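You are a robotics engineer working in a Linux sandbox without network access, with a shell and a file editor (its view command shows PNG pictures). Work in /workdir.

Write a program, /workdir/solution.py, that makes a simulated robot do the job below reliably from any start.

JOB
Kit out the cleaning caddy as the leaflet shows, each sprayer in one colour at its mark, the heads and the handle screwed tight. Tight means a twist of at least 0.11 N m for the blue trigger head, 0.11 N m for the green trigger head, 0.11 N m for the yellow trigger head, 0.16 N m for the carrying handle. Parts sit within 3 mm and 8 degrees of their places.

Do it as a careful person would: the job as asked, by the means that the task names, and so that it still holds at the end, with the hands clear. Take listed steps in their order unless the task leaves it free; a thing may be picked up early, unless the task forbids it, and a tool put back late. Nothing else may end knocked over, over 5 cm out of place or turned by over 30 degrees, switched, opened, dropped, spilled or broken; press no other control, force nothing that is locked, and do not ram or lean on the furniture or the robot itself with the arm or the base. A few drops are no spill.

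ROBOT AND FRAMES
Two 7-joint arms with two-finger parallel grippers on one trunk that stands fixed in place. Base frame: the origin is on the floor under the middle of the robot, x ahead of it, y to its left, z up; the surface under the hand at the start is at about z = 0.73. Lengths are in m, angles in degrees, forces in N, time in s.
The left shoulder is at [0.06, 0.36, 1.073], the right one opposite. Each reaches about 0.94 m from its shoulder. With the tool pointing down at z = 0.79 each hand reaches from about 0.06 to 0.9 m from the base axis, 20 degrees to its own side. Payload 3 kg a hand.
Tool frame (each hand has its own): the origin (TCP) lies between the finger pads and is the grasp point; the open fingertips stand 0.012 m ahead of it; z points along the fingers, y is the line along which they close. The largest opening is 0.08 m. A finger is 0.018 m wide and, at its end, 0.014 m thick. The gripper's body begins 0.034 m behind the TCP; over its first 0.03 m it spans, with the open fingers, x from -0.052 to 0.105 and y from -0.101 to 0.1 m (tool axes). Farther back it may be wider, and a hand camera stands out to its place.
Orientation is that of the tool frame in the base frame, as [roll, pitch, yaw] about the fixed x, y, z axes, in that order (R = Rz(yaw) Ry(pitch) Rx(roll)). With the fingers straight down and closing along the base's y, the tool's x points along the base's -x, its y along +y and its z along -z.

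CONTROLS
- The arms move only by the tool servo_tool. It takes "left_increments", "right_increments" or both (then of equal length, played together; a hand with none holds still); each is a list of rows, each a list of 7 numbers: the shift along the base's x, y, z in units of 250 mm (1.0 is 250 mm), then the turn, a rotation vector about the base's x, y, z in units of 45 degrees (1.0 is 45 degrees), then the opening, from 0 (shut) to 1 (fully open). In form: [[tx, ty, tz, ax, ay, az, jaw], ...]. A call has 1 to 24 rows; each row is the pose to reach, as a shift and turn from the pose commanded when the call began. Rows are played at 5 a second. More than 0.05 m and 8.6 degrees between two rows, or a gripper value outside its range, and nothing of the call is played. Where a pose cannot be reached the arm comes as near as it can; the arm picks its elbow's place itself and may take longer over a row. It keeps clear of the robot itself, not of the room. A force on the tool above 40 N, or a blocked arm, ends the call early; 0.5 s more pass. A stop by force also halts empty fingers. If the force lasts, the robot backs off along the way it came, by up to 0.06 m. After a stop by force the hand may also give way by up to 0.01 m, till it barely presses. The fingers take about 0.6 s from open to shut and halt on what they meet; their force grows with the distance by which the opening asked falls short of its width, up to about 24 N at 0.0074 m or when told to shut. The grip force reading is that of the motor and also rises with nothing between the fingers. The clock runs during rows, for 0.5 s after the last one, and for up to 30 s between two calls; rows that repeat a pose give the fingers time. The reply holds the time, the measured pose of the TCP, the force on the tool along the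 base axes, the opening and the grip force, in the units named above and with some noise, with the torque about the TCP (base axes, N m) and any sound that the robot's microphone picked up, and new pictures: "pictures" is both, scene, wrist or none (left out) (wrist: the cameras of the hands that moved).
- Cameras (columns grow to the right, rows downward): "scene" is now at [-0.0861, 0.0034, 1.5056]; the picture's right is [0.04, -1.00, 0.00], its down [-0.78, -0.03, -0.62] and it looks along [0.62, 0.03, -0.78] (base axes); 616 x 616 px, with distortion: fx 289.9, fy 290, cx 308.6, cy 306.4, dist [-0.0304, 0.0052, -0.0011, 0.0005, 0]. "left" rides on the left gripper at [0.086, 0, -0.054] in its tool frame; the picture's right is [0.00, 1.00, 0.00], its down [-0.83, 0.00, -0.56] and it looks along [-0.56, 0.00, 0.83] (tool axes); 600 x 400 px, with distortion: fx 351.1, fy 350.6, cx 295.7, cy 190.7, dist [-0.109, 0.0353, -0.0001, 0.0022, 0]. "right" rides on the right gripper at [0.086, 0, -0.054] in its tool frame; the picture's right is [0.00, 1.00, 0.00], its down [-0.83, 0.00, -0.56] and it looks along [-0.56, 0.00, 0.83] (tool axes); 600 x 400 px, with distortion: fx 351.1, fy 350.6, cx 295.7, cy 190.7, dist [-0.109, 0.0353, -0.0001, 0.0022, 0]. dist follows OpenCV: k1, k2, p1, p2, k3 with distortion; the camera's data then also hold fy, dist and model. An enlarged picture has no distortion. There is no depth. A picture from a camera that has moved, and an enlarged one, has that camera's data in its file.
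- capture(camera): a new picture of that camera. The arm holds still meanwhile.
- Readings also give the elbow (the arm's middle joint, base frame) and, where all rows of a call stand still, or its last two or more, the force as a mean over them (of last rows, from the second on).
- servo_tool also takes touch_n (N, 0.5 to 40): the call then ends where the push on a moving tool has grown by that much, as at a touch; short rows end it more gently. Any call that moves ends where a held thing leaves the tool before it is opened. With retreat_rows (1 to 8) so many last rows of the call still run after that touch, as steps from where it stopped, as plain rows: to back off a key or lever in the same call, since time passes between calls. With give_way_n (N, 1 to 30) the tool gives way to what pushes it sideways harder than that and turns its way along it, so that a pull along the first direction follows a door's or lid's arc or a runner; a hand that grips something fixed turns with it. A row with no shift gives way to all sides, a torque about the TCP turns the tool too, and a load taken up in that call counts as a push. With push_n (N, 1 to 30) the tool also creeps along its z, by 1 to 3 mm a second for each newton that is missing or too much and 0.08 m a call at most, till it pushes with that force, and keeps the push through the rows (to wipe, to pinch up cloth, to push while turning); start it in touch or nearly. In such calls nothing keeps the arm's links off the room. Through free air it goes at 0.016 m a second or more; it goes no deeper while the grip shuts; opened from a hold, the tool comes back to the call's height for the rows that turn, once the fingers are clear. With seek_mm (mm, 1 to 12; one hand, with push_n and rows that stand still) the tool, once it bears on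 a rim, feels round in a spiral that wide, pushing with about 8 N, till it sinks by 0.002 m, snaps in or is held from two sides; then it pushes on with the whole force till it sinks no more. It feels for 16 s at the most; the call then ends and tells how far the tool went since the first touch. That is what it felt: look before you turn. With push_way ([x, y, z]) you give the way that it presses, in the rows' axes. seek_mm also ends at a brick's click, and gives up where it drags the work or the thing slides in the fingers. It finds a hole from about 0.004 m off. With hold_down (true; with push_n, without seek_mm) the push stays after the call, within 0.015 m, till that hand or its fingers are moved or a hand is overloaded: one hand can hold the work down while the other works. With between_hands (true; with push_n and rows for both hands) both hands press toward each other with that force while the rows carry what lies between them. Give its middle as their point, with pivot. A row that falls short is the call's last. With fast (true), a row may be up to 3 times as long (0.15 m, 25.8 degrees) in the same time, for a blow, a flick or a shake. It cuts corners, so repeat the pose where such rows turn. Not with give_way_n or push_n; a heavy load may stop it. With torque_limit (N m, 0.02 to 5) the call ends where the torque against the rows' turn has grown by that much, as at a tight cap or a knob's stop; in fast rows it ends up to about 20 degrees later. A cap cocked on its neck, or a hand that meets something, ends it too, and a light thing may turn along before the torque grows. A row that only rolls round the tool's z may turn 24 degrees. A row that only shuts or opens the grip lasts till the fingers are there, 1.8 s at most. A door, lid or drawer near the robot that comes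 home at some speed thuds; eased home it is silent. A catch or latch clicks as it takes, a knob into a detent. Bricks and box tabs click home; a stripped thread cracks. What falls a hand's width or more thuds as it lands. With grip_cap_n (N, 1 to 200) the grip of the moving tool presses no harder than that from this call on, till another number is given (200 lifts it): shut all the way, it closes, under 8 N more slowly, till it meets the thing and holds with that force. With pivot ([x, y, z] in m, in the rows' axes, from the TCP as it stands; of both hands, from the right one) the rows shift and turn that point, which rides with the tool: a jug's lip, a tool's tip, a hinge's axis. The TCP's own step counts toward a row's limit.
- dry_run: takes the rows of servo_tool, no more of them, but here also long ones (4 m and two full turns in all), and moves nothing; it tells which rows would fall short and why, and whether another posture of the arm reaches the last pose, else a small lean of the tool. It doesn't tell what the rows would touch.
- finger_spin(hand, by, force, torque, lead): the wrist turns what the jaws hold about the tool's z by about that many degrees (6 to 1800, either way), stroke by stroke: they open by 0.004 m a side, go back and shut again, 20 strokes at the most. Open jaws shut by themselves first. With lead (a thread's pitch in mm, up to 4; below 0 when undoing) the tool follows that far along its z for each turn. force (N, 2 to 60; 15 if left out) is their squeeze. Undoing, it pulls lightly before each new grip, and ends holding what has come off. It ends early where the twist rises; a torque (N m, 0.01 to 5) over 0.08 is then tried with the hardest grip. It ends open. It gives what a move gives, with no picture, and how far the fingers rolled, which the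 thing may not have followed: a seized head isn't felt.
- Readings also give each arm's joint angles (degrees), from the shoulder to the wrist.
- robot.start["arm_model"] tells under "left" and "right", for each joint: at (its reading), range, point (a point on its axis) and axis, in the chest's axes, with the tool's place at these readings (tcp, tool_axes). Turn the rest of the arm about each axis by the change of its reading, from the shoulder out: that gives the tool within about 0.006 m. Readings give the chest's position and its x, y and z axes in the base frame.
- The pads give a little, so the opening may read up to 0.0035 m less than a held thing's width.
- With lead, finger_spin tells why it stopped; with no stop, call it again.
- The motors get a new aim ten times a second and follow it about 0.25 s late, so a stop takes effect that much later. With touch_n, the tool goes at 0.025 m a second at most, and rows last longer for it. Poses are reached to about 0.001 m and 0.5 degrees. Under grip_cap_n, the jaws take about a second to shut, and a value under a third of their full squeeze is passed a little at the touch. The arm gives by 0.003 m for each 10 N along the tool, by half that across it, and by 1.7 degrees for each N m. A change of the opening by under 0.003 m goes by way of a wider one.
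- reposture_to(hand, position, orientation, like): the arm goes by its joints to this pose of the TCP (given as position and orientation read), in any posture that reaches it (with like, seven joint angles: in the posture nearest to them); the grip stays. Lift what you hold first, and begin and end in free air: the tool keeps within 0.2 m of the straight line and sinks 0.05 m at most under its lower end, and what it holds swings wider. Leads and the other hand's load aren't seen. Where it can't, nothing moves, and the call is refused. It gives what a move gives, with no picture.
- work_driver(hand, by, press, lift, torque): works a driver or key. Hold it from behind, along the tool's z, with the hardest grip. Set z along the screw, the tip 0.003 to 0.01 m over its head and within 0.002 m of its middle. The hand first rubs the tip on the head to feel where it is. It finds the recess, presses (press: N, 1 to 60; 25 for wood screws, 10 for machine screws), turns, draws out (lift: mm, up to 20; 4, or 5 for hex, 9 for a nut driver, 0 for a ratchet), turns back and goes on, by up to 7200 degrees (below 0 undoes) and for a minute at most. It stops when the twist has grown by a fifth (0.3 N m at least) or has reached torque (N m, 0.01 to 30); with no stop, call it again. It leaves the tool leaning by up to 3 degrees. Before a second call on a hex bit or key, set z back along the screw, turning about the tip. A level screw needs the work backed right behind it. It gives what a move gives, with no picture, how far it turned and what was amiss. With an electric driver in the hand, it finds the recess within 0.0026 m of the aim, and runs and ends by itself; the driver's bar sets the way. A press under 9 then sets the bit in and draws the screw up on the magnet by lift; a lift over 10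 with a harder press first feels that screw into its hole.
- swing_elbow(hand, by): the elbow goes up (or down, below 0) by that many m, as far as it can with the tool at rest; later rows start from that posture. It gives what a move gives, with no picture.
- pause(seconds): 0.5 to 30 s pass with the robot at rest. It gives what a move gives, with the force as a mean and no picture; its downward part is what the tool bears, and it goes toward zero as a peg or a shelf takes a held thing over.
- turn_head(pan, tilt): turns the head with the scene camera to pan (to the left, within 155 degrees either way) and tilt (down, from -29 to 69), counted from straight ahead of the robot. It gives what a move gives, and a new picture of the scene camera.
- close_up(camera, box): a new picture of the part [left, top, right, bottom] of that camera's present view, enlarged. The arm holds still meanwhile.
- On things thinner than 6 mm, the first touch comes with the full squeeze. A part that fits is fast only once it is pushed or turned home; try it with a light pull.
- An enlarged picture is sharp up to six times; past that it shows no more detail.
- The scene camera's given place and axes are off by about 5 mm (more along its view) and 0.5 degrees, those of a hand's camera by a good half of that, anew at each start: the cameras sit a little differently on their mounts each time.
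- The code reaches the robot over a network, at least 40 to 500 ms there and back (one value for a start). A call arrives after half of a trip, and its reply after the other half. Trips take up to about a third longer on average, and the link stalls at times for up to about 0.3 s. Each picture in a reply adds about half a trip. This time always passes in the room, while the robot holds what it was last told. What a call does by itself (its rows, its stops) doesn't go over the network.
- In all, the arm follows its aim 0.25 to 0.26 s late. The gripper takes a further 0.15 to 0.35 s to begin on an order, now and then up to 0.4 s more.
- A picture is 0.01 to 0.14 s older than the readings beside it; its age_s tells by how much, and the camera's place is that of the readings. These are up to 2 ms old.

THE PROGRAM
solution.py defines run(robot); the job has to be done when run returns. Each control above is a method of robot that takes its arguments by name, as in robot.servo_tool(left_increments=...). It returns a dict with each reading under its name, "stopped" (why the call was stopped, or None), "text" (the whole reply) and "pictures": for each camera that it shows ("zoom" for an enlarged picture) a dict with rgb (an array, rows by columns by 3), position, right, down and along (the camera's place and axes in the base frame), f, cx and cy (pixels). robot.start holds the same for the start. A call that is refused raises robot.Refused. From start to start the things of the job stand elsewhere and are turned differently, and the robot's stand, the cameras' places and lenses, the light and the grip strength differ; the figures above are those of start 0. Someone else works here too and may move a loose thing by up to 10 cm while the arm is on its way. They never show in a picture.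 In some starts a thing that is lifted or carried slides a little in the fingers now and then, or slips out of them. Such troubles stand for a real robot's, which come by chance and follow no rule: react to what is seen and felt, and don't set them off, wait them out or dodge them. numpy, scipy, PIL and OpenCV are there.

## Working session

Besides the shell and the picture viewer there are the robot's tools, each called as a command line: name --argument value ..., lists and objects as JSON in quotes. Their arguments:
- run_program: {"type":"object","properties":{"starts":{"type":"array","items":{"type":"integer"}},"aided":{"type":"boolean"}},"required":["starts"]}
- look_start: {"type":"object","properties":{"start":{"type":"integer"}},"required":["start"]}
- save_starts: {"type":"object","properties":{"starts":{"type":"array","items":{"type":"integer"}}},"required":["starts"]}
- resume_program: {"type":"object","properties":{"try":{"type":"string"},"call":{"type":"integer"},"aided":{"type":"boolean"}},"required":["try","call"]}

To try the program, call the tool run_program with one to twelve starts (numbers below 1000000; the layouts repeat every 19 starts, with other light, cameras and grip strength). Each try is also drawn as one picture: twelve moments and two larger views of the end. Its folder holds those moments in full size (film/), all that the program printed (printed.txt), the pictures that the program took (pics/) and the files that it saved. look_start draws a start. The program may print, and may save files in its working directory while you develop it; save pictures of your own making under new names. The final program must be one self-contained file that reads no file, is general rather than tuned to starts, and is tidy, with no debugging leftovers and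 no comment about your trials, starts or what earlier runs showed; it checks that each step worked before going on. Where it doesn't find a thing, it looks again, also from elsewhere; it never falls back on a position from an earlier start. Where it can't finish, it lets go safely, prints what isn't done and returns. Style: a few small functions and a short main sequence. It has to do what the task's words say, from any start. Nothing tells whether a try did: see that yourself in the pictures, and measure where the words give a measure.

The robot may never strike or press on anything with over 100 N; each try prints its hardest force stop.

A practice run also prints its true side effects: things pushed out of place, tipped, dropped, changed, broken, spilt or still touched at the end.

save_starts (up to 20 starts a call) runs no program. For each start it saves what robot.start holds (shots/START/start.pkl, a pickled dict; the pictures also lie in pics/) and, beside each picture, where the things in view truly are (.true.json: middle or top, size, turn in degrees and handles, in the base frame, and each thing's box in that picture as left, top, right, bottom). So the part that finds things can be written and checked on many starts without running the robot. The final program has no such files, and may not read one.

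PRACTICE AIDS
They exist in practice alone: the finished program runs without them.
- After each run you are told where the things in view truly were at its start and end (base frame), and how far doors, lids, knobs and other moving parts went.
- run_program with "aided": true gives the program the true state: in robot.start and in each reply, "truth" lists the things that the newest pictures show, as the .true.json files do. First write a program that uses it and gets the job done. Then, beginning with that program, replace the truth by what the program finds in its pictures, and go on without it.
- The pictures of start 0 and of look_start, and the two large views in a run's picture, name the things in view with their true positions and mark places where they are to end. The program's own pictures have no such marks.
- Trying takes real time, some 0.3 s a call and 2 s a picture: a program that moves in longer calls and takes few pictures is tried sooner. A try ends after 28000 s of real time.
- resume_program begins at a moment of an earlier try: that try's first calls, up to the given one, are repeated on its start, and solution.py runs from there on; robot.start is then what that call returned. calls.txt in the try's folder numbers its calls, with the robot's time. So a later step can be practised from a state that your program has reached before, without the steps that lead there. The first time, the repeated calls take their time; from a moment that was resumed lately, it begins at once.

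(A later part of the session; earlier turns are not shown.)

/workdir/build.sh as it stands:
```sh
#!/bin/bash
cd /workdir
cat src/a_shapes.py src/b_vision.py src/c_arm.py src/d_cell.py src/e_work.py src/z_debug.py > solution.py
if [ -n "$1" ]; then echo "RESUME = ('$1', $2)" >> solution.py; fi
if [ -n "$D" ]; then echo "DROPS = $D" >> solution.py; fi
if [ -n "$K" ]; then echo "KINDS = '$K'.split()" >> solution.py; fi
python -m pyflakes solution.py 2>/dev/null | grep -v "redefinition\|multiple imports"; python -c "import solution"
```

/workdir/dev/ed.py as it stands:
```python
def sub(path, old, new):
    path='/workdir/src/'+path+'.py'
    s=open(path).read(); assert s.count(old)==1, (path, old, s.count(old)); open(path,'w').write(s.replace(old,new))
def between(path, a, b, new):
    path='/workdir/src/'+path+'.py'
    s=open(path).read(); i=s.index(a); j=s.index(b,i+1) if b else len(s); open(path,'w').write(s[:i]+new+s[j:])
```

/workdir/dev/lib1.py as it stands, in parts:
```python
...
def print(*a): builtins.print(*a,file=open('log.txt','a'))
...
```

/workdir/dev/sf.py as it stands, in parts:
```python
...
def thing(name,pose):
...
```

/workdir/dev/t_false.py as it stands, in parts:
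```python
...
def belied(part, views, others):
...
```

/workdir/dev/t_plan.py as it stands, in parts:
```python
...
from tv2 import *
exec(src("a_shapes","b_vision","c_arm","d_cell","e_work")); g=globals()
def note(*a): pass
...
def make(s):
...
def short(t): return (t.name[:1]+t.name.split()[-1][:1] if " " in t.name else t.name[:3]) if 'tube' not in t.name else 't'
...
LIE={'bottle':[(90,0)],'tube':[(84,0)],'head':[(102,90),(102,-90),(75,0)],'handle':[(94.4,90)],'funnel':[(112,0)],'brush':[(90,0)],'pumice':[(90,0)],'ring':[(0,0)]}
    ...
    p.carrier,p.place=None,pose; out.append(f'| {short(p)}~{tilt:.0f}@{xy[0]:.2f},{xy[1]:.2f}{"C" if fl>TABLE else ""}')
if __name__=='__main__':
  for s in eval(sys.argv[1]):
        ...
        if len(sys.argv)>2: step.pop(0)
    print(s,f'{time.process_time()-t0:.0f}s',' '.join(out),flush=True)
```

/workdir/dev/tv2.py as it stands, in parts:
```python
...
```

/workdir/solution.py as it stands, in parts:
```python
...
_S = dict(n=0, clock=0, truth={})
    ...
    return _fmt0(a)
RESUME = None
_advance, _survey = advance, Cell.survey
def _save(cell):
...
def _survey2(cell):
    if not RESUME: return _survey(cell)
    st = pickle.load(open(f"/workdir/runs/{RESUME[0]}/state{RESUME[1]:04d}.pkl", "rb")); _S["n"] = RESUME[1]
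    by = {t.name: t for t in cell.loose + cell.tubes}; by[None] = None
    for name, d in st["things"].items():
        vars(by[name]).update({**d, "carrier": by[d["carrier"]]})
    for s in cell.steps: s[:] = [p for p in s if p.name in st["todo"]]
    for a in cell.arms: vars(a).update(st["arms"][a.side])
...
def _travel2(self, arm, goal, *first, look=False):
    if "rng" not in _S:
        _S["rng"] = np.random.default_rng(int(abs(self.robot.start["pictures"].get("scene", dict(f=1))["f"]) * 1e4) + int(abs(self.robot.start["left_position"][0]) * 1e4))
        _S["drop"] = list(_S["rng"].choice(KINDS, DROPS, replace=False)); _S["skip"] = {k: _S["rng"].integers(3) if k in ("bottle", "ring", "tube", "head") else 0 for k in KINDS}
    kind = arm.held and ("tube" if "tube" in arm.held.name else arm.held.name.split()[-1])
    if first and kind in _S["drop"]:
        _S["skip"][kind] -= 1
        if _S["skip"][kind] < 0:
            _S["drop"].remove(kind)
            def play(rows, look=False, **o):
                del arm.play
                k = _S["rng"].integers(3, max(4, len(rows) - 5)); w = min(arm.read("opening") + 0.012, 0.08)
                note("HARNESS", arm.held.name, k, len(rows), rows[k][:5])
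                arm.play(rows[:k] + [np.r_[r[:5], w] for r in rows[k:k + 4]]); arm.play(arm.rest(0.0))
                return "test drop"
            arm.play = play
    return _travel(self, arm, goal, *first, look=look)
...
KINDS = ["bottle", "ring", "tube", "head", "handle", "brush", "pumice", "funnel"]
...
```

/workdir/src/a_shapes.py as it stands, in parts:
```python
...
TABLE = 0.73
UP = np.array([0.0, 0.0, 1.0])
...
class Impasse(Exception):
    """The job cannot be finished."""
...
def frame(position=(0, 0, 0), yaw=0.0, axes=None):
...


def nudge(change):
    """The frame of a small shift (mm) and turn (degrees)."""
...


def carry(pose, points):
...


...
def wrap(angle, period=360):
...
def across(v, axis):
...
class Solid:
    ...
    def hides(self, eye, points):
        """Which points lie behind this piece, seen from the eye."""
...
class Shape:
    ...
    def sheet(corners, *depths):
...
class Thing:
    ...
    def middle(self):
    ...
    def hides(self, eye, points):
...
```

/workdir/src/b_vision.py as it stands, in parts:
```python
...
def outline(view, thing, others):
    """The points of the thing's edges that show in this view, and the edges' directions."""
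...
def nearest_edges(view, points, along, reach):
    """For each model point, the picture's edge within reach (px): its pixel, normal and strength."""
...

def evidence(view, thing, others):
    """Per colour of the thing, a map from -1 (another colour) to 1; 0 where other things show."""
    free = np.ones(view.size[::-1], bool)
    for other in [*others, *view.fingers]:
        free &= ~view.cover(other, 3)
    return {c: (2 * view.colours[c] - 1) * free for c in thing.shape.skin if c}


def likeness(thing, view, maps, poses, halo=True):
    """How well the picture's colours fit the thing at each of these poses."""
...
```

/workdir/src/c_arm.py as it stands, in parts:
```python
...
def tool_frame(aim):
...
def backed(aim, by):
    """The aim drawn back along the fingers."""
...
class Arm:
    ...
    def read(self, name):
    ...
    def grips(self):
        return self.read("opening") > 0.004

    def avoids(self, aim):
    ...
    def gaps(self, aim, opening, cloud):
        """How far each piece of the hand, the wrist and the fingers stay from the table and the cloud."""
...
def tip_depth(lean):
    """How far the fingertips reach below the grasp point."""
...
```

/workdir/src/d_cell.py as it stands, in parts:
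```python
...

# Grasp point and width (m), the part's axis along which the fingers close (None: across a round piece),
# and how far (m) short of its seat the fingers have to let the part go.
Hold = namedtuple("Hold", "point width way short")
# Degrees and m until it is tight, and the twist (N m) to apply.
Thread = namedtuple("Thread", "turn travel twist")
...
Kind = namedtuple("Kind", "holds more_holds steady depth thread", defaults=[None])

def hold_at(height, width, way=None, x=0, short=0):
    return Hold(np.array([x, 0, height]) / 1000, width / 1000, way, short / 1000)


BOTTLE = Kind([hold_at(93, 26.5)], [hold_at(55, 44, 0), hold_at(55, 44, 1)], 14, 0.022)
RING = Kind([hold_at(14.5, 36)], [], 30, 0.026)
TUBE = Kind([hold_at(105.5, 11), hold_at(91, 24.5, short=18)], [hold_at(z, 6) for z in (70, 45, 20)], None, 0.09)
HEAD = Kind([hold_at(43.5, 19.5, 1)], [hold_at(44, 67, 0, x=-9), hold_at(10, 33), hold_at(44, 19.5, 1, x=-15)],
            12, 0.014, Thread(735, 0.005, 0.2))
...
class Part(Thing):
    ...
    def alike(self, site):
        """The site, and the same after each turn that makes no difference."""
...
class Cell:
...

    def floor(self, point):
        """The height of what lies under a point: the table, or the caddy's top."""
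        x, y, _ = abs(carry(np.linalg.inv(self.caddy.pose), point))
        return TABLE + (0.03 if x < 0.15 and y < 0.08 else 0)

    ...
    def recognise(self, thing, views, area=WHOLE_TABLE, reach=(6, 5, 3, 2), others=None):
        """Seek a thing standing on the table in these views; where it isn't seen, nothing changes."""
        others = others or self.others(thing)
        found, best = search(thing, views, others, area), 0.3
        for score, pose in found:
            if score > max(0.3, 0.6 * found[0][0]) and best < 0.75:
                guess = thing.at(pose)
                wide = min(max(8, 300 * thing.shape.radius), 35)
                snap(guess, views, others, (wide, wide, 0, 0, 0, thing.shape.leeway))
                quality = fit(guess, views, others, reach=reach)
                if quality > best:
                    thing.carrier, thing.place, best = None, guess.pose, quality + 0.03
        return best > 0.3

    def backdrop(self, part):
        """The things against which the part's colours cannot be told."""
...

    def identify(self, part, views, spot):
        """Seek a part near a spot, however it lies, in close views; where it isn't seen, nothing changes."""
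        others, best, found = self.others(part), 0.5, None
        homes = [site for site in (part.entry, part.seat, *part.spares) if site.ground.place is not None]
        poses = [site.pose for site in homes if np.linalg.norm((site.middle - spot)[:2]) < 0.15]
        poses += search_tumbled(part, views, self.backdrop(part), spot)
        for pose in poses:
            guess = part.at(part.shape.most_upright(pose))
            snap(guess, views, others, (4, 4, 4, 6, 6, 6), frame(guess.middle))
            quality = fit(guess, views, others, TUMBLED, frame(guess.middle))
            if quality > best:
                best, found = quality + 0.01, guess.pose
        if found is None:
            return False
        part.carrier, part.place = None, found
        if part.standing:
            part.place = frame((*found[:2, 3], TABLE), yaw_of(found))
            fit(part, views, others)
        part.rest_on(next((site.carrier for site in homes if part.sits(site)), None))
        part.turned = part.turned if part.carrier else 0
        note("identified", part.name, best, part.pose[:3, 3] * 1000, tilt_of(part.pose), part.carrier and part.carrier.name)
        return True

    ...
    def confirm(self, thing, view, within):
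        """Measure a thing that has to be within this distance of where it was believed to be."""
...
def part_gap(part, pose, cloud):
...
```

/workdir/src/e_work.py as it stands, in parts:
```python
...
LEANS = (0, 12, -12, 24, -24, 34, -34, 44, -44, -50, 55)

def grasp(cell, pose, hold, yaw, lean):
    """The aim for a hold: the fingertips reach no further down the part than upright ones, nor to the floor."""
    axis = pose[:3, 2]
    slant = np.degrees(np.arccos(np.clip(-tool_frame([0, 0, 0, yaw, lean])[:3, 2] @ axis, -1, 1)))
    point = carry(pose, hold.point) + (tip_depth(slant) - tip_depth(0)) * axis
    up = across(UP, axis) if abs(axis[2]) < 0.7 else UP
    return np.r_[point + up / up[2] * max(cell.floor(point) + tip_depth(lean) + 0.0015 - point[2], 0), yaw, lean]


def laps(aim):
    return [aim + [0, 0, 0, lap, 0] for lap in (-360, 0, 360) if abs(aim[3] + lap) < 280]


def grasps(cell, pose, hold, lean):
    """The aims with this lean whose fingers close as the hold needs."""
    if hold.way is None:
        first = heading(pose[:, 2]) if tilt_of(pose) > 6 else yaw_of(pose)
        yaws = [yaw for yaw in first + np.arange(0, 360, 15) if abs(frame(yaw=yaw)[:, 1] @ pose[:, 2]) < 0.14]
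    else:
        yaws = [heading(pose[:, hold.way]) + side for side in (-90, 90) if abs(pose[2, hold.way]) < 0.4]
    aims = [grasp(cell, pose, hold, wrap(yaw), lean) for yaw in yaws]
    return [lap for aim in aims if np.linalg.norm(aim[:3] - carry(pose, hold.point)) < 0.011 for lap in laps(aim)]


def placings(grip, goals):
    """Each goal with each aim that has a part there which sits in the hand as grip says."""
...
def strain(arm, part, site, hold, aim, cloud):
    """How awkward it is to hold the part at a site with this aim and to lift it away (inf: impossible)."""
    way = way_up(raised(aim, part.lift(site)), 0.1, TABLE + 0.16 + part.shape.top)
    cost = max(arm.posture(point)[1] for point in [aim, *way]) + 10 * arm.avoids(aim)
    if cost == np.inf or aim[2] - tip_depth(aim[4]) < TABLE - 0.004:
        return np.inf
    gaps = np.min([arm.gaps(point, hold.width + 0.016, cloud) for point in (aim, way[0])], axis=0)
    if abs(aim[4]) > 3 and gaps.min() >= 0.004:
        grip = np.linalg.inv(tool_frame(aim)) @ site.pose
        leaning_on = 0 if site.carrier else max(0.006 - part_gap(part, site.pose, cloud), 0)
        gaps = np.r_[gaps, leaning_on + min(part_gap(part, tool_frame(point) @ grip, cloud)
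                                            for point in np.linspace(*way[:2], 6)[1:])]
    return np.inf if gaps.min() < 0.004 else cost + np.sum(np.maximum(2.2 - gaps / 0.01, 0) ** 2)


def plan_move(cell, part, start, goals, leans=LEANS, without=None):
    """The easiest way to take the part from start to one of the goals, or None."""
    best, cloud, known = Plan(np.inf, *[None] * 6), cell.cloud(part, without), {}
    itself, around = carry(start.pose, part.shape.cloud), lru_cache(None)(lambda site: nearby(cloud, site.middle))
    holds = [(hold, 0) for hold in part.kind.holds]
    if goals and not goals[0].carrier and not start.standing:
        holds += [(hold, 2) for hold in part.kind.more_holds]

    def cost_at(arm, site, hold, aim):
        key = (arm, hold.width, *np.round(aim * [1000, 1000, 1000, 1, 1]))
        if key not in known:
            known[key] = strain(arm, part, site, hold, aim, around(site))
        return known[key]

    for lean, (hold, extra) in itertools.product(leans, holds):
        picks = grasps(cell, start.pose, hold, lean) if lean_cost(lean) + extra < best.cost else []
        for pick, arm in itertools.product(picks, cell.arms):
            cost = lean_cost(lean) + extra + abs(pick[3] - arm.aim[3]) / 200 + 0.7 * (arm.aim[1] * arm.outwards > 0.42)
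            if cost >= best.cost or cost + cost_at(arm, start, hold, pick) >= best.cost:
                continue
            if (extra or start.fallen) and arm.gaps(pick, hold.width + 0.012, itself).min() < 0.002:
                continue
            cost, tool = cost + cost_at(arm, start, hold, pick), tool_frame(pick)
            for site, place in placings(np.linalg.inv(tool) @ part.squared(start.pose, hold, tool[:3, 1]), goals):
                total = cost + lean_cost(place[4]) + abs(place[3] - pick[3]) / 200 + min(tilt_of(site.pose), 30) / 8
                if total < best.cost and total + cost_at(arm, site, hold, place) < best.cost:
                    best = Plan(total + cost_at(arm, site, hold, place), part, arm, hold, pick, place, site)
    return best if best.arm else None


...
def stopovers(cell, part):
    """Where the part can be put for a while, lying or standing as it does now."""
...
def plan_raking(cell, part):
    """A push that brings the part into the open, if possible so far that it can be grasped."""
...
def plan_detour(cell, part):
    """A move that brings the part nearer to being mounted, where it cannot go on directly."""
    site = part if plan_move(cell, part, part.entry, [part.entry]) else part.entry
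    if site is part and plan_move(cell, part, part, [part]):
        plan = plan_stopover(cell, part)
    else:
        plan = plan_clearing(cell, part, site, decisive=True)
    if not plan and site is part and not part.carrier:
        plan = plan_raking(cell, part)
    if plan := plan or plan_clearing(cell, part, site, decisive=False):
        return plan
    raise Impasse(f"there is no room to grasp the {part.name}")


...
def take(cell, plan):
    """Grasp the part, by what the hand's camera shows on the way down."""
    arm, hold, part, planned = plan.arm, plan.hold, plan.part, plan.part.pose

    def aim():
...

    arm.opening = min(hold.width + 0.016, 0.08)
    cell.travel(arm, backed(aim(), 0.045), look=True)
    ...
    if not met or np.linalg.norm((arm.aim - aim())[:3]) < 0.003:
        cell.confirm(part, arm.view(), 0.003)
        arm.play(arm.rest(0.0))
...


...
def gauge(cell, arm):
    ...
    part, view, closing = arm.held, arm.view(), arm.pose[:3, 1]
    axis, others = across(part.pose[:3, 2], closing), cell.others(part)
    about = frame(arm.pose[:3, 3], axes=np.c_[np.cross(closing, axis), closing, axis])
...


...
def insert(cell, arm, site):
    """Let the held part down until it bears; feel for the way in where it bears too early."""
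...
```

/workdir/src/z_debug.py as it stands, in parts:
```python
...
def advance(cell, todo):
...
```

```bash
cd /workdir; cp -r src src_old3; python - <<'E'
import sys; sys.path.insert(0,'dev')
from ed import *
# ---- identification
sub('b_vision','''def evidence(view''','''def belied(thing, views, others):
    """Of the edges of other things that this one would hide, the share that shows all the same."""
    strengths = [np.zeros(8)]
    for view, other in itertools.product(views, others):
        if np.linalg.norm(other.middle - thing.middle) < other.shape.radius + 0.12:
            points, along = outline(view, other, [t for t in others if t is not other])
            if (hidden := thing.hides(view.eye, points)).any():
                strengths.append(nearest_edges(view, points[hidden], along[hidden], 1.5)[2])
    return np.concatenate(strengths).mean()


def evidence(view''')
sub('d_cell','''            if quality > best:
                best, found = quality + 0.01, guess.pose
''','''            if quality > best and self.credible(part, guess, views):
                best, found = quality + 0.01, guess.pose
''')
sub('d_cell','''    def identify(self''','''    def credible(self, part, guess, views):
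        """Whether two views at least show the part at a guess, in its colours and in front of what is behind it."""
        others = self.others(part)
        views = [view for view in views if len(outline(view, guess, others)[0]) > 15]
        colours = [likeness(guess, view, evidence(view, guess, self.backdrop(part)), guess.pose[None], halo=False)
                   for view in views]
        return len(views) > 1 and np.mean(colours) > -0.2 and belied(guess, views, others) < 0.6

    def identify(self''')
# ---- holds
between('d_cell','# Grasp point and width','# Degrees and m until','''class Hold(namedtuple("Hold", "point width way short back skew")):
    """Grasp point and width (m), the part's axis along which the fingers close (None: across a round piece),
    how far (m) short of its seat they have to let the part go, how far (m) they stay back from the point,
    and how far (degrees) the part has to swing round as they close."""

    @property
    def opening(self):
        skew = np.radians(abs(self.skew))
        return min((self.width + 0.018 * np.sin(skew)) / np.cos(skew) + 0.016, 0.08)


''')
between('d_cell','def hold_at','BOTTLE =','''def hold_at(height, width, way=None, x=0, short=0, back=0):
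    return Hold(np.array([x, 0, height]) / 1000, width / 1000, way, short / 1000, back / 1000, 0)


''')
sub('d_cell','''TUBE = Kind([hold_at(105.5, 11), hold_at(91, 24.5, short=18)], [hold_at(z, 6) for z in (70, 45, 20)], None, 0.09)''',
'''TUBE = Kind([hold_at(105.5, 11), hold_at(91, 24.5, short=18)],
            [*[hold_at(z, 6) for z in (70, 45, 20)], hold_at(94, 1, 2, back=19.5)], None, 0.09)''')
sub('c_arm','''        return self.read("opening") > 0.004
''','''        """Whether something is between the fingers; a very thin thing cannot be felt, and is taken to be."""
        return self.read("opening") > 0.004 or bool(self.held and self.held.hold.width < 0.004)
''')
between('e_work','def grasp(cell','def laps','''def grasp(cell, pose, hold, yaw, lean):
    """The aim for a hold: the fingertips reach no further down the part than upright ones, nor to the floor."""
    axis = pose[:3, 2]
    slant = np.degrees(np.arccos(np.clip(-tool_frame([0, 0, 0, yaw, lean])[:3, 2] @ axis, -1, 1)))
    point = carry(pose, hold.point) + (tip_depth(slant) - tip_depth(0)) * axis
    up = across(UP, axis) if abs(axis[2]) < 0.7 else UP
    point += up / up[2] * max(cell.floor(point) + tip_depth(lean) + 0.0015 - point[2], 0) * (not hold.back)
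    return backed(np.r_[point, yaw, lean], hold.back)


''')
sub('e_work','''    aims = [grasp(cell, pose, hold, wrap(yaw), lean) for yaw in yaws]
    return [lap for aim in aims if np.linalg.norm(aim[:3] - carry(pose, hold.point)) < 0.011 for lap in laps(aim)]''',
'''    aims = [grasp(cell, pose, hold, wrap(yaw + hold.skew), lean) for yaw in yaws]
    point = carry(pose, hold.point)
    return [lap for aim in aims if np.linalg.norm(aim[:3] - point) < 0.011 + hold.back for lap in laps(aim)]''')
sub('e_work','''arm.gaps(point, hold.width + 0.016, cloud)''','''arm.gaps(point, hold.opening, cloud)''')
sub('e_work','''leans=LEANS, without=None):''','''leans=LEANS, skews=(0,), without=None):''')
sub('e_work','''        holds += [(hold, 2) for hold in part.kind.more_holds]
''','''        holds += [(hold, 2) for hold in part.kind.more_holds]
    holds = [(hold._replace(skew=skew), extra + abs(skew) / 10) for skew in skews for hold, extra in holds]
''')
sub('e_work','''key = (arm, hold.width,''','''key = (arm, hold.opening,''')
sub('e_work','''            if (extra or start.fallen) and arm.gaps(pick, hold.width + 0.012, itself).min() < 0.002:
                continue
            cost, tool = cost + cost_at(arm, start, hold, pick), tool_frame(pick)
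            for site, place in placings(np.linalg.inv(tool) @ part.squared(start.pose, hold, tool[:3, 1]), goals):
''','''            if (extra or start.fallen) and arm.gaps(pick, hold.opening - 0.002, itself).min() < 0.001:
                continue
            cost, tool = cost + cost_at(arm, start, hold, pick), tool_frame(pick)
            squared = part.squared(start.pose, hold, tool[:3, 1])
            if hold.skew:
                cost += 500 * max(cell.overlap(part, squared) - cell.overlap(part, start.pose), 0)
            for site, place in placings(np.linalg.inv(tool) @ squared, goals):
''')
sub('d_cell','''    def floor(self, point):''','''    def overlap(self, part, pose):
        """How far the part at a pose would reach into other things."""
        points = carry(pose, part.shape.cloud)
        return max(0, *[-part_gap(other, other.pose, points) for other in self.others(part)])

    def floor(self, point):''')
sub('e_work','''    if not plan and site is part and not part.carrier:
        plan = plan_raking(cell, part)
''','''    if not plan and site is part and not part.carrier:
        sites = [alike for spare in stopovers(cell, part) for alike in part.alike(spare)]
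        plan = plan_move(cell, part, part, sites, skews=(20, -20, 40, -40, 60, -60)) or plan_raking(cell, part)
''')
sub('e_work','''    arm.opening = min(hold.width + 0.016, 0.08)''','''    arm.opening = hold.opening''')
sub('e_work','''        cell.confirm(part, arm.view(), 0.003)''','''        cell.confirm(part, arm.view(), 0.007 if part.fallen else 0.003)''')
sub('e_work','''    axis, others = across(part.pose[:3, 2], closing), cell.others(part)''','''    axis, others = across(part.pose[:3, 2] - 0.01 * arm.pose[:3, 2], closing), cell.others(part)''')
E
cat > dev/t_rest.py <<'E'
# realistic rest poses of one kind of part; does the planner get it mounted?
import sys; sys.path.insert(0,'dev')
import t_plan as T
from t_plan import *
def rest(cell,p,rng):
    tilt,spin=(lambda v:v[rng.integers(len(v))])(LIE['tube'] if 'tube' in p.name else next(v for k,v in LIE.items() if k in p.name))
    if 'pumice' in p.name or 'brush' in p.name and rng.uniform()<.3: tilt=rng.choice([0,0,0,90])
    while True:
        f=rng.uniform(); xy=p.pose[:2,3]*f+p.entry.pose[:2,3]*(1-f)+rng.normal(0,0.06,2)
        pose=frame(yaw=rng.uniform(0,360))@nudge(np.r_[0,0,0,0,tilt,0])@frame(yaw=spin); c=carry(pose,p.shape.corners)
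        fl=cell.floor(np.r_[xy,0]); pose=frame(np.r_[xy,fl+0.0003]-[*c[:,:2].mean(0),c[:,2].min()])@pose
        if cell.overlap(p,pose)<=0: break
    if any(k in p.name for k in ('tube','funnel')):
        way=rng.choice([-2,2]); piv=pose[:3,3] if 'tube' in p.name else carry(pose,np.array([0,0,0.075]))
        for k in range(180):
            nxt=frame(piv,way)@frame(-piv)@pose
            if cell.overlap(p,nxt)>0 or cell.floor(carry(nxt,p.shape.middle))<fl: break
            pose=nxt
    p.carrier,p.place=None,pose; m=p.middle; T.out.append(f'{short(p)}~{tilt:.0f}@{m[0]:.2f},{m[1]:.2f}{"C" if fl>TABLE else ""}')
def case(kind,seed):
    rng=np.random.default_rng(seed); cell=make(seed%19); parts=[p for s in cell.steps for p in s]
    cand=[p for p in parts if (kind in p.name and ('tube' in p.name)==(kind=='tube'))]; p=cand[rng.integers(len(cand))]
    for q in parts[:parts.index(p)]: q.carrier,q.place=q.seat.carrier,q.seat.place
    T.out=[]; rest(cell,p,rng); return cell,p
_tag=T.tag
T.tag=lambda p,pl:_tag(p,pl)+(f's{pl.hold.skew}' if pl.hold and pl.hold.skew else '')+('P' if pl.hold and pl.hold.back else '')
if __name__=='__main__':
  for kind in sys.argv[1].split(','):
    for seed in eval(sys.argv[2]):
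        cell,p=case(kind,seed); todo=[p]; t0=time.process_time()
        try:
            for k in range(9):
                if todo: T.advance(cell,todo)
            if todo: raise Impasse('LOOP')
        except Impasse as e: T.out.append('FAIL '+str(e)[:10])
        print(seed,f'{time.process_time()-t0:.0f}s',' '.join(T.out),flush=True)
E
export OMP_NUM_THREADS=1 OPENBLAS_NUM_THREADS=1; (timeout 560 python dev/t_rest.py tube "range(0,20)" > dev/o1.txt 2>&1 & timeout 560 python dev/t_rest.py tube "range(20,40)" > dev/o2.txt 2>&1; wait); cat dev/o1.txt dev/o2.txt
```

```text
0 17s t~84@0.66,0.43 VIA-t:l17/-12 t:l8/44>-40
1 14s t~84@0.71,0.21 VIA-t:l17/12 t:l7/34>-50
2 149s t~84@0.68,0.02 PUSH-t:l3/44[3] FAIL there is n
3 1s t~84@0.37,0.22 t:r12/-12>72
4 0s t~84@0.62,0.30 t:l10/24>-60
5 1s t~84@0.38,0.08C t:l9/-12>72
6 25s t~84@0.37,0.04 VIA-t:l15 t:l8/34>-50
7 23s t~84@0.49,0.11 VIA-t:l17/12 t:r8/-12>72
8 17s t~84@0.44,0.41 VIA-t:l16 t:l8/-12>72
9 19s t~84@0.51,0.17C VIA-t:r14P t:r8/-12>72
10 107s t~84@0.68,0.04 VIA-rac:l0 FAIL there is n
11 23s t~84@0.43,0.14 VIA-t:l20/12 t:r8/34>-50
12 1s t~84@0.56,-0.00C t:r17/24>-60
13 10s t~84@0.67,-0.05 VIA-t:l14/-12>4s-20P t:l6/34>-50
14 18s t~84@0.49,-0.08C VIA-t:r14P t:l8/12>-72
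15 22s t~84@0.46,0.01C VIA-t:l15/0>15P t:r7/34>-50
16 5s t~84@0.71,0.22 VIA-t:l11s20 t:r7/34>-50
17 21s t~84@0.44,0.10C VIA-t:r14/12 t:l8/12>-72
18 1s t~84@0.51,0.07 t:r10/24>-60
19 16s t~84@0.81,0.17 VIA-t:l15 t:l8/-12>72
20 17s t~84@0.49,0.07C VIA-t:l21/44>2s-60P t:l9/-12>72
21 21s t~84@0.44,0.12C VIA-t:r19/-12 t:l8/12>-72
22 19s t~84@0.66,0.05 VIA-t:r17 t:l6/34>-50
23 22s t~84@0.65,0.13C VIA-t:l15/0>15P t:l6/34>-50
24 0s t~84@0.43,0.13C t:r6/55>-29
25 22s t~84@0.37,-0.27 VIA-t:r18 t:l6/34>-50
26 2s t~84@0.53,0.26 VIA-rac:l0 t:r9/-24>60
27 6s t~84@0.62,0.24 VIA-t:l14/12s20 t:l9/12>-72
28 17s t~84@0.58,0.28 VIA-t:l16 t:r8/-12>72
29 15s t~84@0.72,0.26 VIA-t:l17/-12 t:r8/-12>72
30 23s t~84@0.35,0.01 VIA-t:r14 t:r8/-12>72
31 94s t~84@0.65,0.09C FAIL there is n
32 16s t~84@0.65,0.29 VIA-t:l18 t:l7/34>-50
33 21s t~84@0.62,0.14 VIA-t:l18 t:l7/34>-50
34 0s t~84@0.72,0.24 t:l13/12>-72
35 1s t~84@0.48,0.04C t:r14/-12>72
36 22s t~84@0.44,0.10C VIA-t:l13/12 t:l8/-12>72
37 8s t~84@0.40,0.08 VIA-t:r18/24>-7s-20P t:r10/-12>72
38 19s t~84@0.64,0.17 VIA-t:l17 t:l8/12>-72
39 5s t~84@0.72,0.22 VIA-t:l12/0>1s40 t:l12/12>-72
```

```bash
cd /workdir; cat > dev/top.py <<'E'
import sys; sys.path.insert(0,'dev')
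from t_rest import *
def top(cell,p,w=520,span=0.5):
    im=np.full((w,w,3),120,np.uint8); c=p.middle[:2]
    px=lambda P:(np.c_[-(P[:,1]-c[1]),-(P[:,0]-c[0])]/span*w+w/2).astype(np.int32)
    S=[(carry(t.pose,s.corners),s,t) for t in cell.others() for s in t.shape.solids]
    for P,s,t in sorted(S,key=lambda a:(a[2] is p,a[0][:,2].max())):
        h=int(np.clip((P[:,2].max()-TABLE)*1500,0,255)); hull=cv2.convexHull(px(P))
        cv2.fillConvexPoly(im,hull,(0,0,255) if t is p else (h,200,255-h)); cv2.polylines(im,[hull],True,(0,0,0))
    return im
if __name__=='__main__':
    import sheet; sheet.sheet([top(*case(k,s)) for k,s in eval(sys.argv[1])],4,'dev/a.png',380)
E
export OMP_NUM_THREADS=1 OPENBLAS_NUM_THREADS=1; python dev/top.py "[('tube',2),('tube',10),('tube',31),('tube',20)]"; (timeout 540 python dev/t_rest.py head,funnel "range(0,10)" > dev/o1.txt 2>&1 & timeout 540 python dev/t_rest.py bottle,pumice "range(20,30)" > dev/o2.txt 2>&1; wait); cat dev/o1.txt dev/o2.txt
```

```text
0 37s yh~102@0.50,-0.29 VIA-yh:r19/-12 VIA-yh:r11/-24>66 yh:l1
1 22s gh~102@0.37,-0.37 VIA-gh:r19/12 VIA-gh:r10/-24>66 gh:r2/-12 (gh:r0)
2 37s yh~102@0.49,-0.34 VIA-yh:r22/-12 VIA-yh:l12/44>-46 yh:l0
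3 6s yh~102@0.31,-0.07 VIA-yh:l14/12s-60 VIA-yh:r12/-24>66 yh:r4/24 (yh:l0)
4 11s yh~75@0.38,-0.04C VIA-yh:l14/12s-20 VIA-yh:l6/34>-41 yh:l4/24 (yh:l0)
5 4s yh~75@0.29,-0.08 VIA-yh:r8/24>-39 yh:r1
6 30s gh~102@0.28,-0.23 VIA-yh:l2 VIA-gh:l19 VIA-gh:l12/44>-46 gh:l2/12 (gh:l0)
7 3s yh~102@0.32,-0.24 VIA-yh:r12/44>-46 yh:r1/12 (yh:l0)
8 23s yh~102@0.21,-0.06 VIA-yh:r18/12 VIA-yh:r10/-24>66 yh:r1
9 3s gh~75@0.44,-0.36 VIA-gh:r9/-24>51 gh:r1
0 17s fun~112@0.48,0.02 VIA-fun:l17/0>-16s60 VIA-fun:r10/44>-44 fun:l15/55
1 9s fun~112@0.52,-0.14 VIA-fun:r10/-24>64 fun:r8/-44
2 35s fun~112@0.41,-0.20 VIA-fun:r17/0>1 VIA-fun:r11/34>-54 fun:r12/55
3 6s fun~112@0.84,-0.26 VIA-fun:r9/-24>64 fun:l10/-44
4 7s fun~112@0.43,-0.25 VIA-fun:r10/44>-44 fun:l12/-44
5 9s fun~112@0.40,-0.29 VIA-fun:r10/34>-54 fun:l11/-44
6 6s fun~112@0.62,-0.50 VIA-fun:r11/-12>76 fun:r8/-44
7 6s fun~112@0.64,-0.15 VIA-fun:r11/-12>76 fun:r8/-44
8 9s fun~112@0.28,-0.08 VIA-fun:l11/-24>64 fun:r12/55
9 8s fun~112@0.43,-0.18 VIA-fun:r10/-24>64 fun:l13/55
20 2s yb~90@0.57,0.19 VIA-yb:r7/34>-56 yb:r0
21 2s bb~90@0.34,0.20 VIA-bb:r9/-12>64 bb:l0
22 1s yb~90@0.44,0.34 VIA-yb:l9/0>76 yb:r1
23 3s bb~90@0.58,0.01C VIA-bb:r14/0>76 bb:r2/12
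24 1s gb~90@0.38,0.16 VIA-gb:r8/-12>64 gb:l0
25 2s gb~90@0.51,-0.07C VIA-gb:l7/34>-56 gb:l0
26 5s yb~90@0.40,0.12 VIA-yb:l19/-12s40 VIA-yb:r9/-12>71 yb:r0
27 2s bb~90@0.44,0.58 VIA-bb:l7/-24>66 bb:r1
28 2s gb~90@0.37,0.20 VIA-gb:r8/12>-64 gb:r0
29 1s yb~90@0.69,-0.02C VIA-yb:l13/0>76 yb:l0
20 9s pum~90@0.30,-0.06 VIA-pum:l7/44>-39 pum:l7/34
21 3s pum~0@0.31,-0.04 VIA-rac:l0 pum:r7/34
22 68s pum~90@0.43,-0.20 VIA-pum:r18/24 VIA-pum:r7/-34>49 pum:r7/34
23 1s pum~0@0.55,-0.23 pum:l7/-34
24 26s pum~0@0.45,-0.13 VIA-pum:l13/-12 pum:l7/34
25 1s pum~0@0.34,-0.27 pum:r13/55
26 146s pum~90@0.44,0.06C PUSH-pum:l1/24[1] FAIL there is n
27 1s pum~0@0.46,-0.30 pum:r7/34
28 0s pum~0@0.75,-0.39 pum:r7/34
29 71s pum~90@0.58,-0.25 VIA-pum:r11 VIA-pum:r7/34>-42 pum:r6/34
```

View /workdir/dev/a.png

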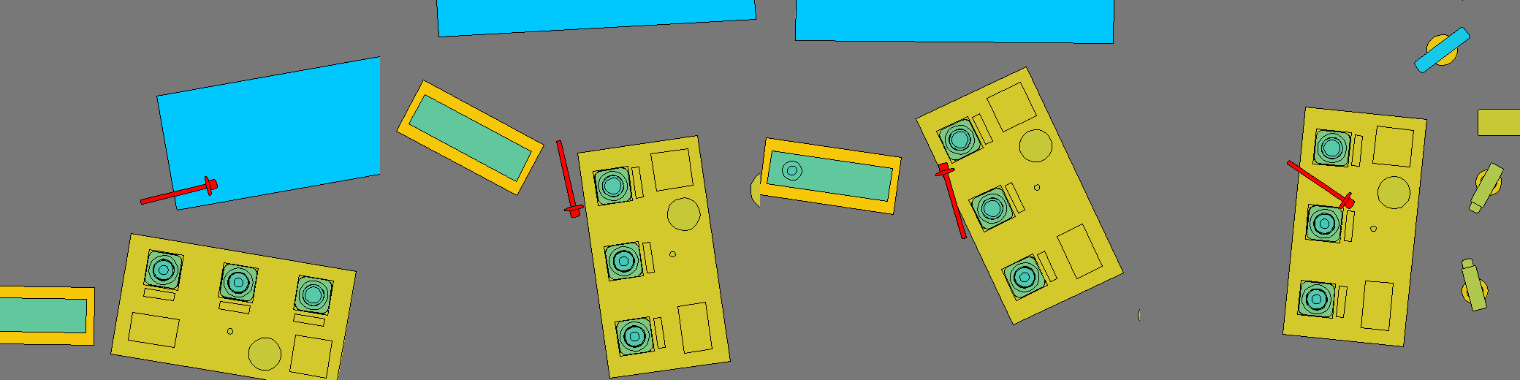

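```bash
cd /workdir; python - <<'E'
import sys; sys.path.insert(0,'dev')
from ed import *
sub('z_debug','''if k in ("bottle", "ring", "tube", "head") else 0 for k in KINDS}''','''if k in ("bottle", "ring", "tube", "head") and KINDS.count(k) == 1 else 0 for k in KINDS}; _S["done"] = set()''')
sub('z_debug','''    if first and kind in _S["drop"]:''','''    if first and kind in _S["drop"] and arm.held.name not in _S["done"]:''')
sub('z_debug','''            _S["drop"].remove(kind)
''','''            _S["drop"].remove(kind); _S["done"].add(arm.held.name)
''')
sub('z_debug','''    if not RESUME: return _survey(cell)
''','''    cell.steps = [s if i in STEPS else [] for i, s in enumerate(cell.steps)]
    if not RESUME: return _survey(cell)
''')
sub('z_debug','''RESUME = None
''','''RESUME = None; STEPS = range(9)
''')
s=open('build.sh').read().replace('python -m pyflakes','''if [ -n "$S" ]; then echo "STEPS = [$S]" >> solution.py; fi
python -m pyflakes''');open('build.sh','w').write(s)
E
D=3 K="tube tube tube" S=0,2 ./build.sh; tail -4 solution.py; export OMP_NUM_THREADS=1 OPENBLAS_NUM_THREADS=1; (nohup timeout 1500 python dev/t_rest.py handle,brush,ring,pumice "range(40,56)" > dev/o1.txt 2>&1 &)
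```

```text
KINDS = ["bottle", "ring", "tube", "head", "handle", "brush", "pumice", "funnel"]
DROPS = 3
KINDS = 'tube tube tube'.split()
STEPS = [0,2]
```

run_program --starts '[310,311,312,313]' --aided true

```text
start 310: the program ran to its end; ended at 325 s after 103 calls; force stops 0; side effects: none; picture: runs/026_start310/film.png
truly, at the start (base frame, m): cleaning caddy middle [0.478, -0.104, 0.751], turned -5.0 degrees; blue-banded bottle middle [0.668, 0.304, 0.782], turned -145.0 degrees; blue neck ring middle [0.52, 0.375, 0.734], turned 118.0 degrees; dip tube middle [0.574, 0.254, 0.797], turned -103.0 degrees; green-banded bottle middle [0.34, 0.106, 0.782], turned -166.0 degrees; green neck ring middle [0.341, 0.185, 0.734], turned -131.0 degrees; dip tube middle [0.563, 0.206, 0.797], turned -103.0 degrees; yellow-banded bottle middle [0.462, 0.081, 0.782], turned 96.0 degrees; yellow neck ring middle [0.315, 0.315, 0.734], turned 101.0 degrees; dip tube middle [0.552, 0.157, 0.797], turned -103.0 degrees; pumice block middle [0.684, -0.388, 0.748], turned 70.0 degrees; round scrubbing brush middle [0.547, -0.308, 0.76], turned 141.0 degrees; small orange funnel middle [0.473, -0.477, 0.759], turned 133.0 degrees; blue trigger head middle [0.34, -0.362, 0.756], turned 14.0 degrees; green trigger head middle [0.372, -0.517, 0.756], turned -76.0 degrees; yellow trigger head middle [0.336, -0.291, 0.756], turned 10.0 degrees
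truly, at the end (base frame, m): cleaning caddy middle [0.478, -0.104, 0.751], turned -5.0 degrees; blue-banded bottle middle [0.382, -0.055, 0.79], turned 174.0 degrees; blue neck ring middle [0.52, 0.375, 0.734], turned 118.0 degrees; dip tube middle [0.582, -0.074, 0.803], turned -104.0 degrees; green-banded bottle middle [0.481, -0.065, 0.79], turned 175.0 degrees; green neck ring middle [0.341, 0.185, 0.734], turned -131.0 degrees; dip tube middle [0.482, -0.065, 0.803], turned -76.0 degrees; yellow-banded bottle middle [0.581, -0.074, 0.79], turned 85.0 degrees; yellow neck ring middle [0.315, 0.315, 0.734], turned 101.0 degrees; dip tube middle [0.381, -0.055, 0.803], turned -91.0 degrees; pumice block middle [0.684, -0.388, 0.748], turned 70.0 degrees; round scrubbing brush middle [0.547, -0.308, 0.76], turned 141.0 degrees; small orange funnel middle [0.473, -0.477, 0.759], turned 133.0 degrees; blue trigger head middle [0.34, -0.362, 0.756], turned 14.0 degrees; green trigger head middle [0.372, -0.517, 0.756], turned -76.0 degrees; yellow trigger head middle [0.336, -0.291, 0.756], turned 10.0 degrees
Setback: test drop.
Setback: test drop.
Setback: test drop.

start 311: the program ran to its end; ended at 555 s after 166 calls; force stops 0; side effects: none; picture: runs/026_start311/film.png
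truly, at the start (base frame, m): cleaning caddy middle [0.393, -0.003, 0.751], turned 2.0 degrees; blue-banded bottle middle [0.259, 0.426, 0.782], turned -87.0 degrees; blue neck ring middle [0.426, 0.468, 0.734], turned 20.0 degrees; dip tube middle [0.531, 0.406, 0.797], turned -93.0 degrees; green-banded bottle middle [0.638, 0.304, 0.782], turned -171.0 degrees; green neck ring middle [0.51, 0.18, 0.734], turned -6.0 degrees; dip tube middle [0.528, 0.356, 0.797], turned -93.0 degrees; yellow-banded bottle middle [0.313, 0.21, 0.782], turned 158.0 degrees; yellow neck ring middle [0.361, 0.375, 0.734], turned 65.0 degrees; dip tube middle [0.526, 0.306, 0.797], turned -93.0 degrees; pumice block middle [0.614, 0.014, 0.748], turned 152.0 degrees; round scrubbing brush middle [0.519, -0.398, 0.76], turned -46.0 degrees; small orange funnel middle [0.641, -0.262, 0.759], turned 173.0 degrees; blue trigger head middle [0.41, -0.243, 0.756], turned 180.0 degrees; green trigger head middle [0.326, -0.323, 0.756], turned 36.0 degrees; yellow trigger head middle [0.306, -0.211, 0.756], turned -56.0 degrees
truly, at the end (base frame, m): cleaning caddy middle [0.393, -0.003, 0.751], turned 2.0 degrees; blue-banded bottle middle [0.293, 0.035, 0.79], turned -178.0 degrees; blue neck ring middle [0.426, 0.468, 0.734], turned 20.0 degrees; dip tube middle [0.492, 0.04, 0.803], turned -148.0 degrees; green-banded bottle middle [0.391, 0.037, 0.79], turned -178.0 degrees; green neck ring middle [0.51, 0.18, 0.734], turned -6.0 degrees; dip tube middle [0.391, 0.037, 0.803], turned -36.0 degrees; yellow-banded bottle middle [0.492, 0.04, 0.79], turned -178.0 degrees; yellow neck ring middle [0.361, 0.375, 0.734], turned 65.0 degrees; dip tube middle [0.293, 0.035, 0.803],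 turned -69.0 degrees; pumice block middle [0.614, 0.014, 0.748], turned 152.0 degrees; round scrubbing brush middle [0.519, -0.398, 0.76], turned -46.0 degrees; small orange funnel middle [0.641, -0.262, 0.759], turned 173.0 degrees; blue trigger head middle [0.41, -0.243, 0.756], turned 180.0 degrees; green trigger head middle [0.326, -0.323, 0.756], turned 36.0 degrees; yellow trigger head middle [0.306, -0.211, 0.756], turned -56.0 degrees
Setback: test drop.
Setback: test drop.
Setback: the caddy is gone from its place.
Setback: the caddy is gone from its place.
Setback: test drop.

start 312: the program ran to its end; ended at 441 s after 129 calls; force stops 0; side effects: none; picture: runs/026_start312/film.png
truly, at the start (base frame, m): cleaning caddy middle [0.442, 0.089, 0.751], turned -95.0 degrees; blue-banded bottle middle [0.433, 0.612, 0.782], turned -110.0 degrees; blue neck ring middle [0.352, 0.559, 0.734], turned 111.0 degrees; dip tube middle [0.537, 0.423, 0.797], turned -86.0 degrees; green-banded bottle middle [0.63, 0.338, 0.782], turned 114.0 degrees; green neck ring middle [0.453, 0.443, 0.734], turned -177.0 degrees; dip tube middle [0.541, 0.373, 0.797], turned -86.0 degrees; yellow-banded bottle middle [0.391, 0.297, 0.782], turned -174.0 degrees; yellow neck ring middle [0.303, 0.336, 0.734], turned 62.0 degrees; dip tube middle [0.544, 0.323, 0.797], turned -86.0 degrees; pumice block middle [0.497, -0.25, 0.748], turned 5.0 degrees; round scrubbing brush middle [0.419, -0.4, 0.76], turned -130.0 degrees; small orange funnel middle [0.312, -0.146, 0.759], turned 138.0 degrees; blue trigger head middle [0.445, -0.14, 0.756], turned 76.0 degrees; green trigger head middle [0.438, -0.321, 0.756], turned 8.0 degrees; yellow trigger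 head middle [0.294, -0.042, 0.756], turned -177.0 degrees
truly, at the end (base frame, m): cleaning caddy middle [0.442, 0.089, 0.751], turned -95.0 degrees; blue-banded bottle middle [0.491, 0.184, 0.79], turned -95.0 degrees; blue neck ring middle [0.352, 0.559, 0.734], turned 111.0 degrees; dip tube middle [0.472, -0.014, 0.803], turned 141.0 degrees; green-banded bottle middle [0.481, 0.086, 0.79], turned 85.0 degrees; green neck ring middle [0.453, 0.443, 0.734], turned -177.0 degrees; dip tube middle [0.482, 0.087, 0.803], turned -11.0 degrees; yellow-banded bottle middle [0.472, -0.014, 0.79], turned 174.0 degrees; yellow neck ring middle [0.303, 0.336, 0.734], turned 62.0 degrees; dip tube middle [0.492, 0.185, 0.803], turned -85.0 degrees; pumice block middle [0.497, -0.25, 0.748], turned 5.0 degrees; round scrubbing brush middle [0.419, -0.4, 0.76], turned -130.0 degrees; small orange funnel middle [0.312, -0.146, 0.759], turned 138.0 degrees; blue trigger head middle [0.445, -0.14, 0.756], turned 76.0 degrees; green trigger head middle [0.438, -0.321, 0.756], turned 8.0 degrees; yellow trigger head middle [0.294, -0.042, 0.756], turned -177.0 degrees
Setback: test drop.
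Setback: test drop.
Setback: test drop.

start 313: the program ran to its end; ended at 590 s after 176 calls; force stops 0; side effects: caddy tube blue on the floor; picture: runs/026_start313/film.png
truly, at the start (base frame, m): cleaning caddy middle [0.563, 0.003, 0.751], turned -87.0 degrees; blue-banded bottle middle [0.476, 0.22, 0.782], turned 144.0 degrees; blue neck ring middle [0.453, 0.369, 0.734], turned 7.0 degrees; dip tube middle [0.588, 0.396, 0.797], turned -60.0 degrees; green-banded bottle middle [0.369, 0.271, 0.782], turned -62.0 degrees; green neck ring middle [0.43, 0.07, 0.734], turned 22.0 degrees; dip tube middle [0.613, 0.353, 0.797], turned -60.0 degrees; yellow-banded bottle middle [0.699, 0.031, 0.782], turned 76.0 degrees; yellow neck ring middle [0.38, -0.023, 0.734], turned 44.0 degrees; dip tube middle [0.638, 0.309, 0.797], turned -60.0 degrees; pumice block middle [0.795, -0.415, 0.748], turned 32.0 degrees; round scrubbing brush middle [0.517, -0.319, 0.76], turned 163.0 degrees; small orange funnel middle [0.405, -0.103, 0.759], turned -79.0 degrees; blue trigger head middle [0.437, -0.226, 0.756], turned -70.0 degrees; green trigger head middle [0.401, -0.414, 0.756], turned 158.0 degrees; yellow trigger head middle [0.355, -0.33, 0.756], turned 86.0 degrees
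truly, at the end (base frame, m): cleaning caddy middle [0.563, 0.003, 0.751], turned -87.0 degrees; blue-banded bottle middle [0.598, 0.105, 0.79], turned 93.0 degrees; blue neck ring middle [0.453, 0.369, 0.734], turned 7.0 degrees; green-banded bottle middle [0.604, 0.004, 0.79], turned -87.0 degrees; green neck ring middle [0.43, 0.07, 0.734], turned 22.0 degrees; dip tube middle [0.605, 0.004, 0.803], turned -65.0 degrees; yellow-banded bottle middle [0.607, -0.095, 0.79], turned 92.0 degrees; yellow neck ring middle [0.38, -0.023, 0.734], turned 44.0 degrees; dip tube middle [0.599, 0.106, 0.803], turned -30.0 degrees; pumice block middle [0.795, -0.415, 0.748], turned 32.0 degrees; round scrubbing brush middle [0.517, -0.319, 0.76], turned 163.0 degrees; small orange funnel middle [0.405, -0.103, 0.759], turned -79.0 degrees; blue trigger head middle [0.437, -0.226, 0.756], turned -70.0 degrees; green trigger head middle [0.401, -0.414, 0.756], turned 158.0 degrees; yellow trigger head middle [0.355, -0.33, 0.756], turned 86.0 degrees; carrying handle middle [0.636, -0.268, 0.807], turned -39.0 degrees
Setback: test drop.
Setback: test drop.
Setback: test drop.
Setback: the dip tube of the yellow bottle has slid too far in the fingers.
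Setback: the arm fell short.
Stopped: the dip tube of the yellow bottle is nowhere to be seen. Not done: dip tube of the yellow bottle.
```

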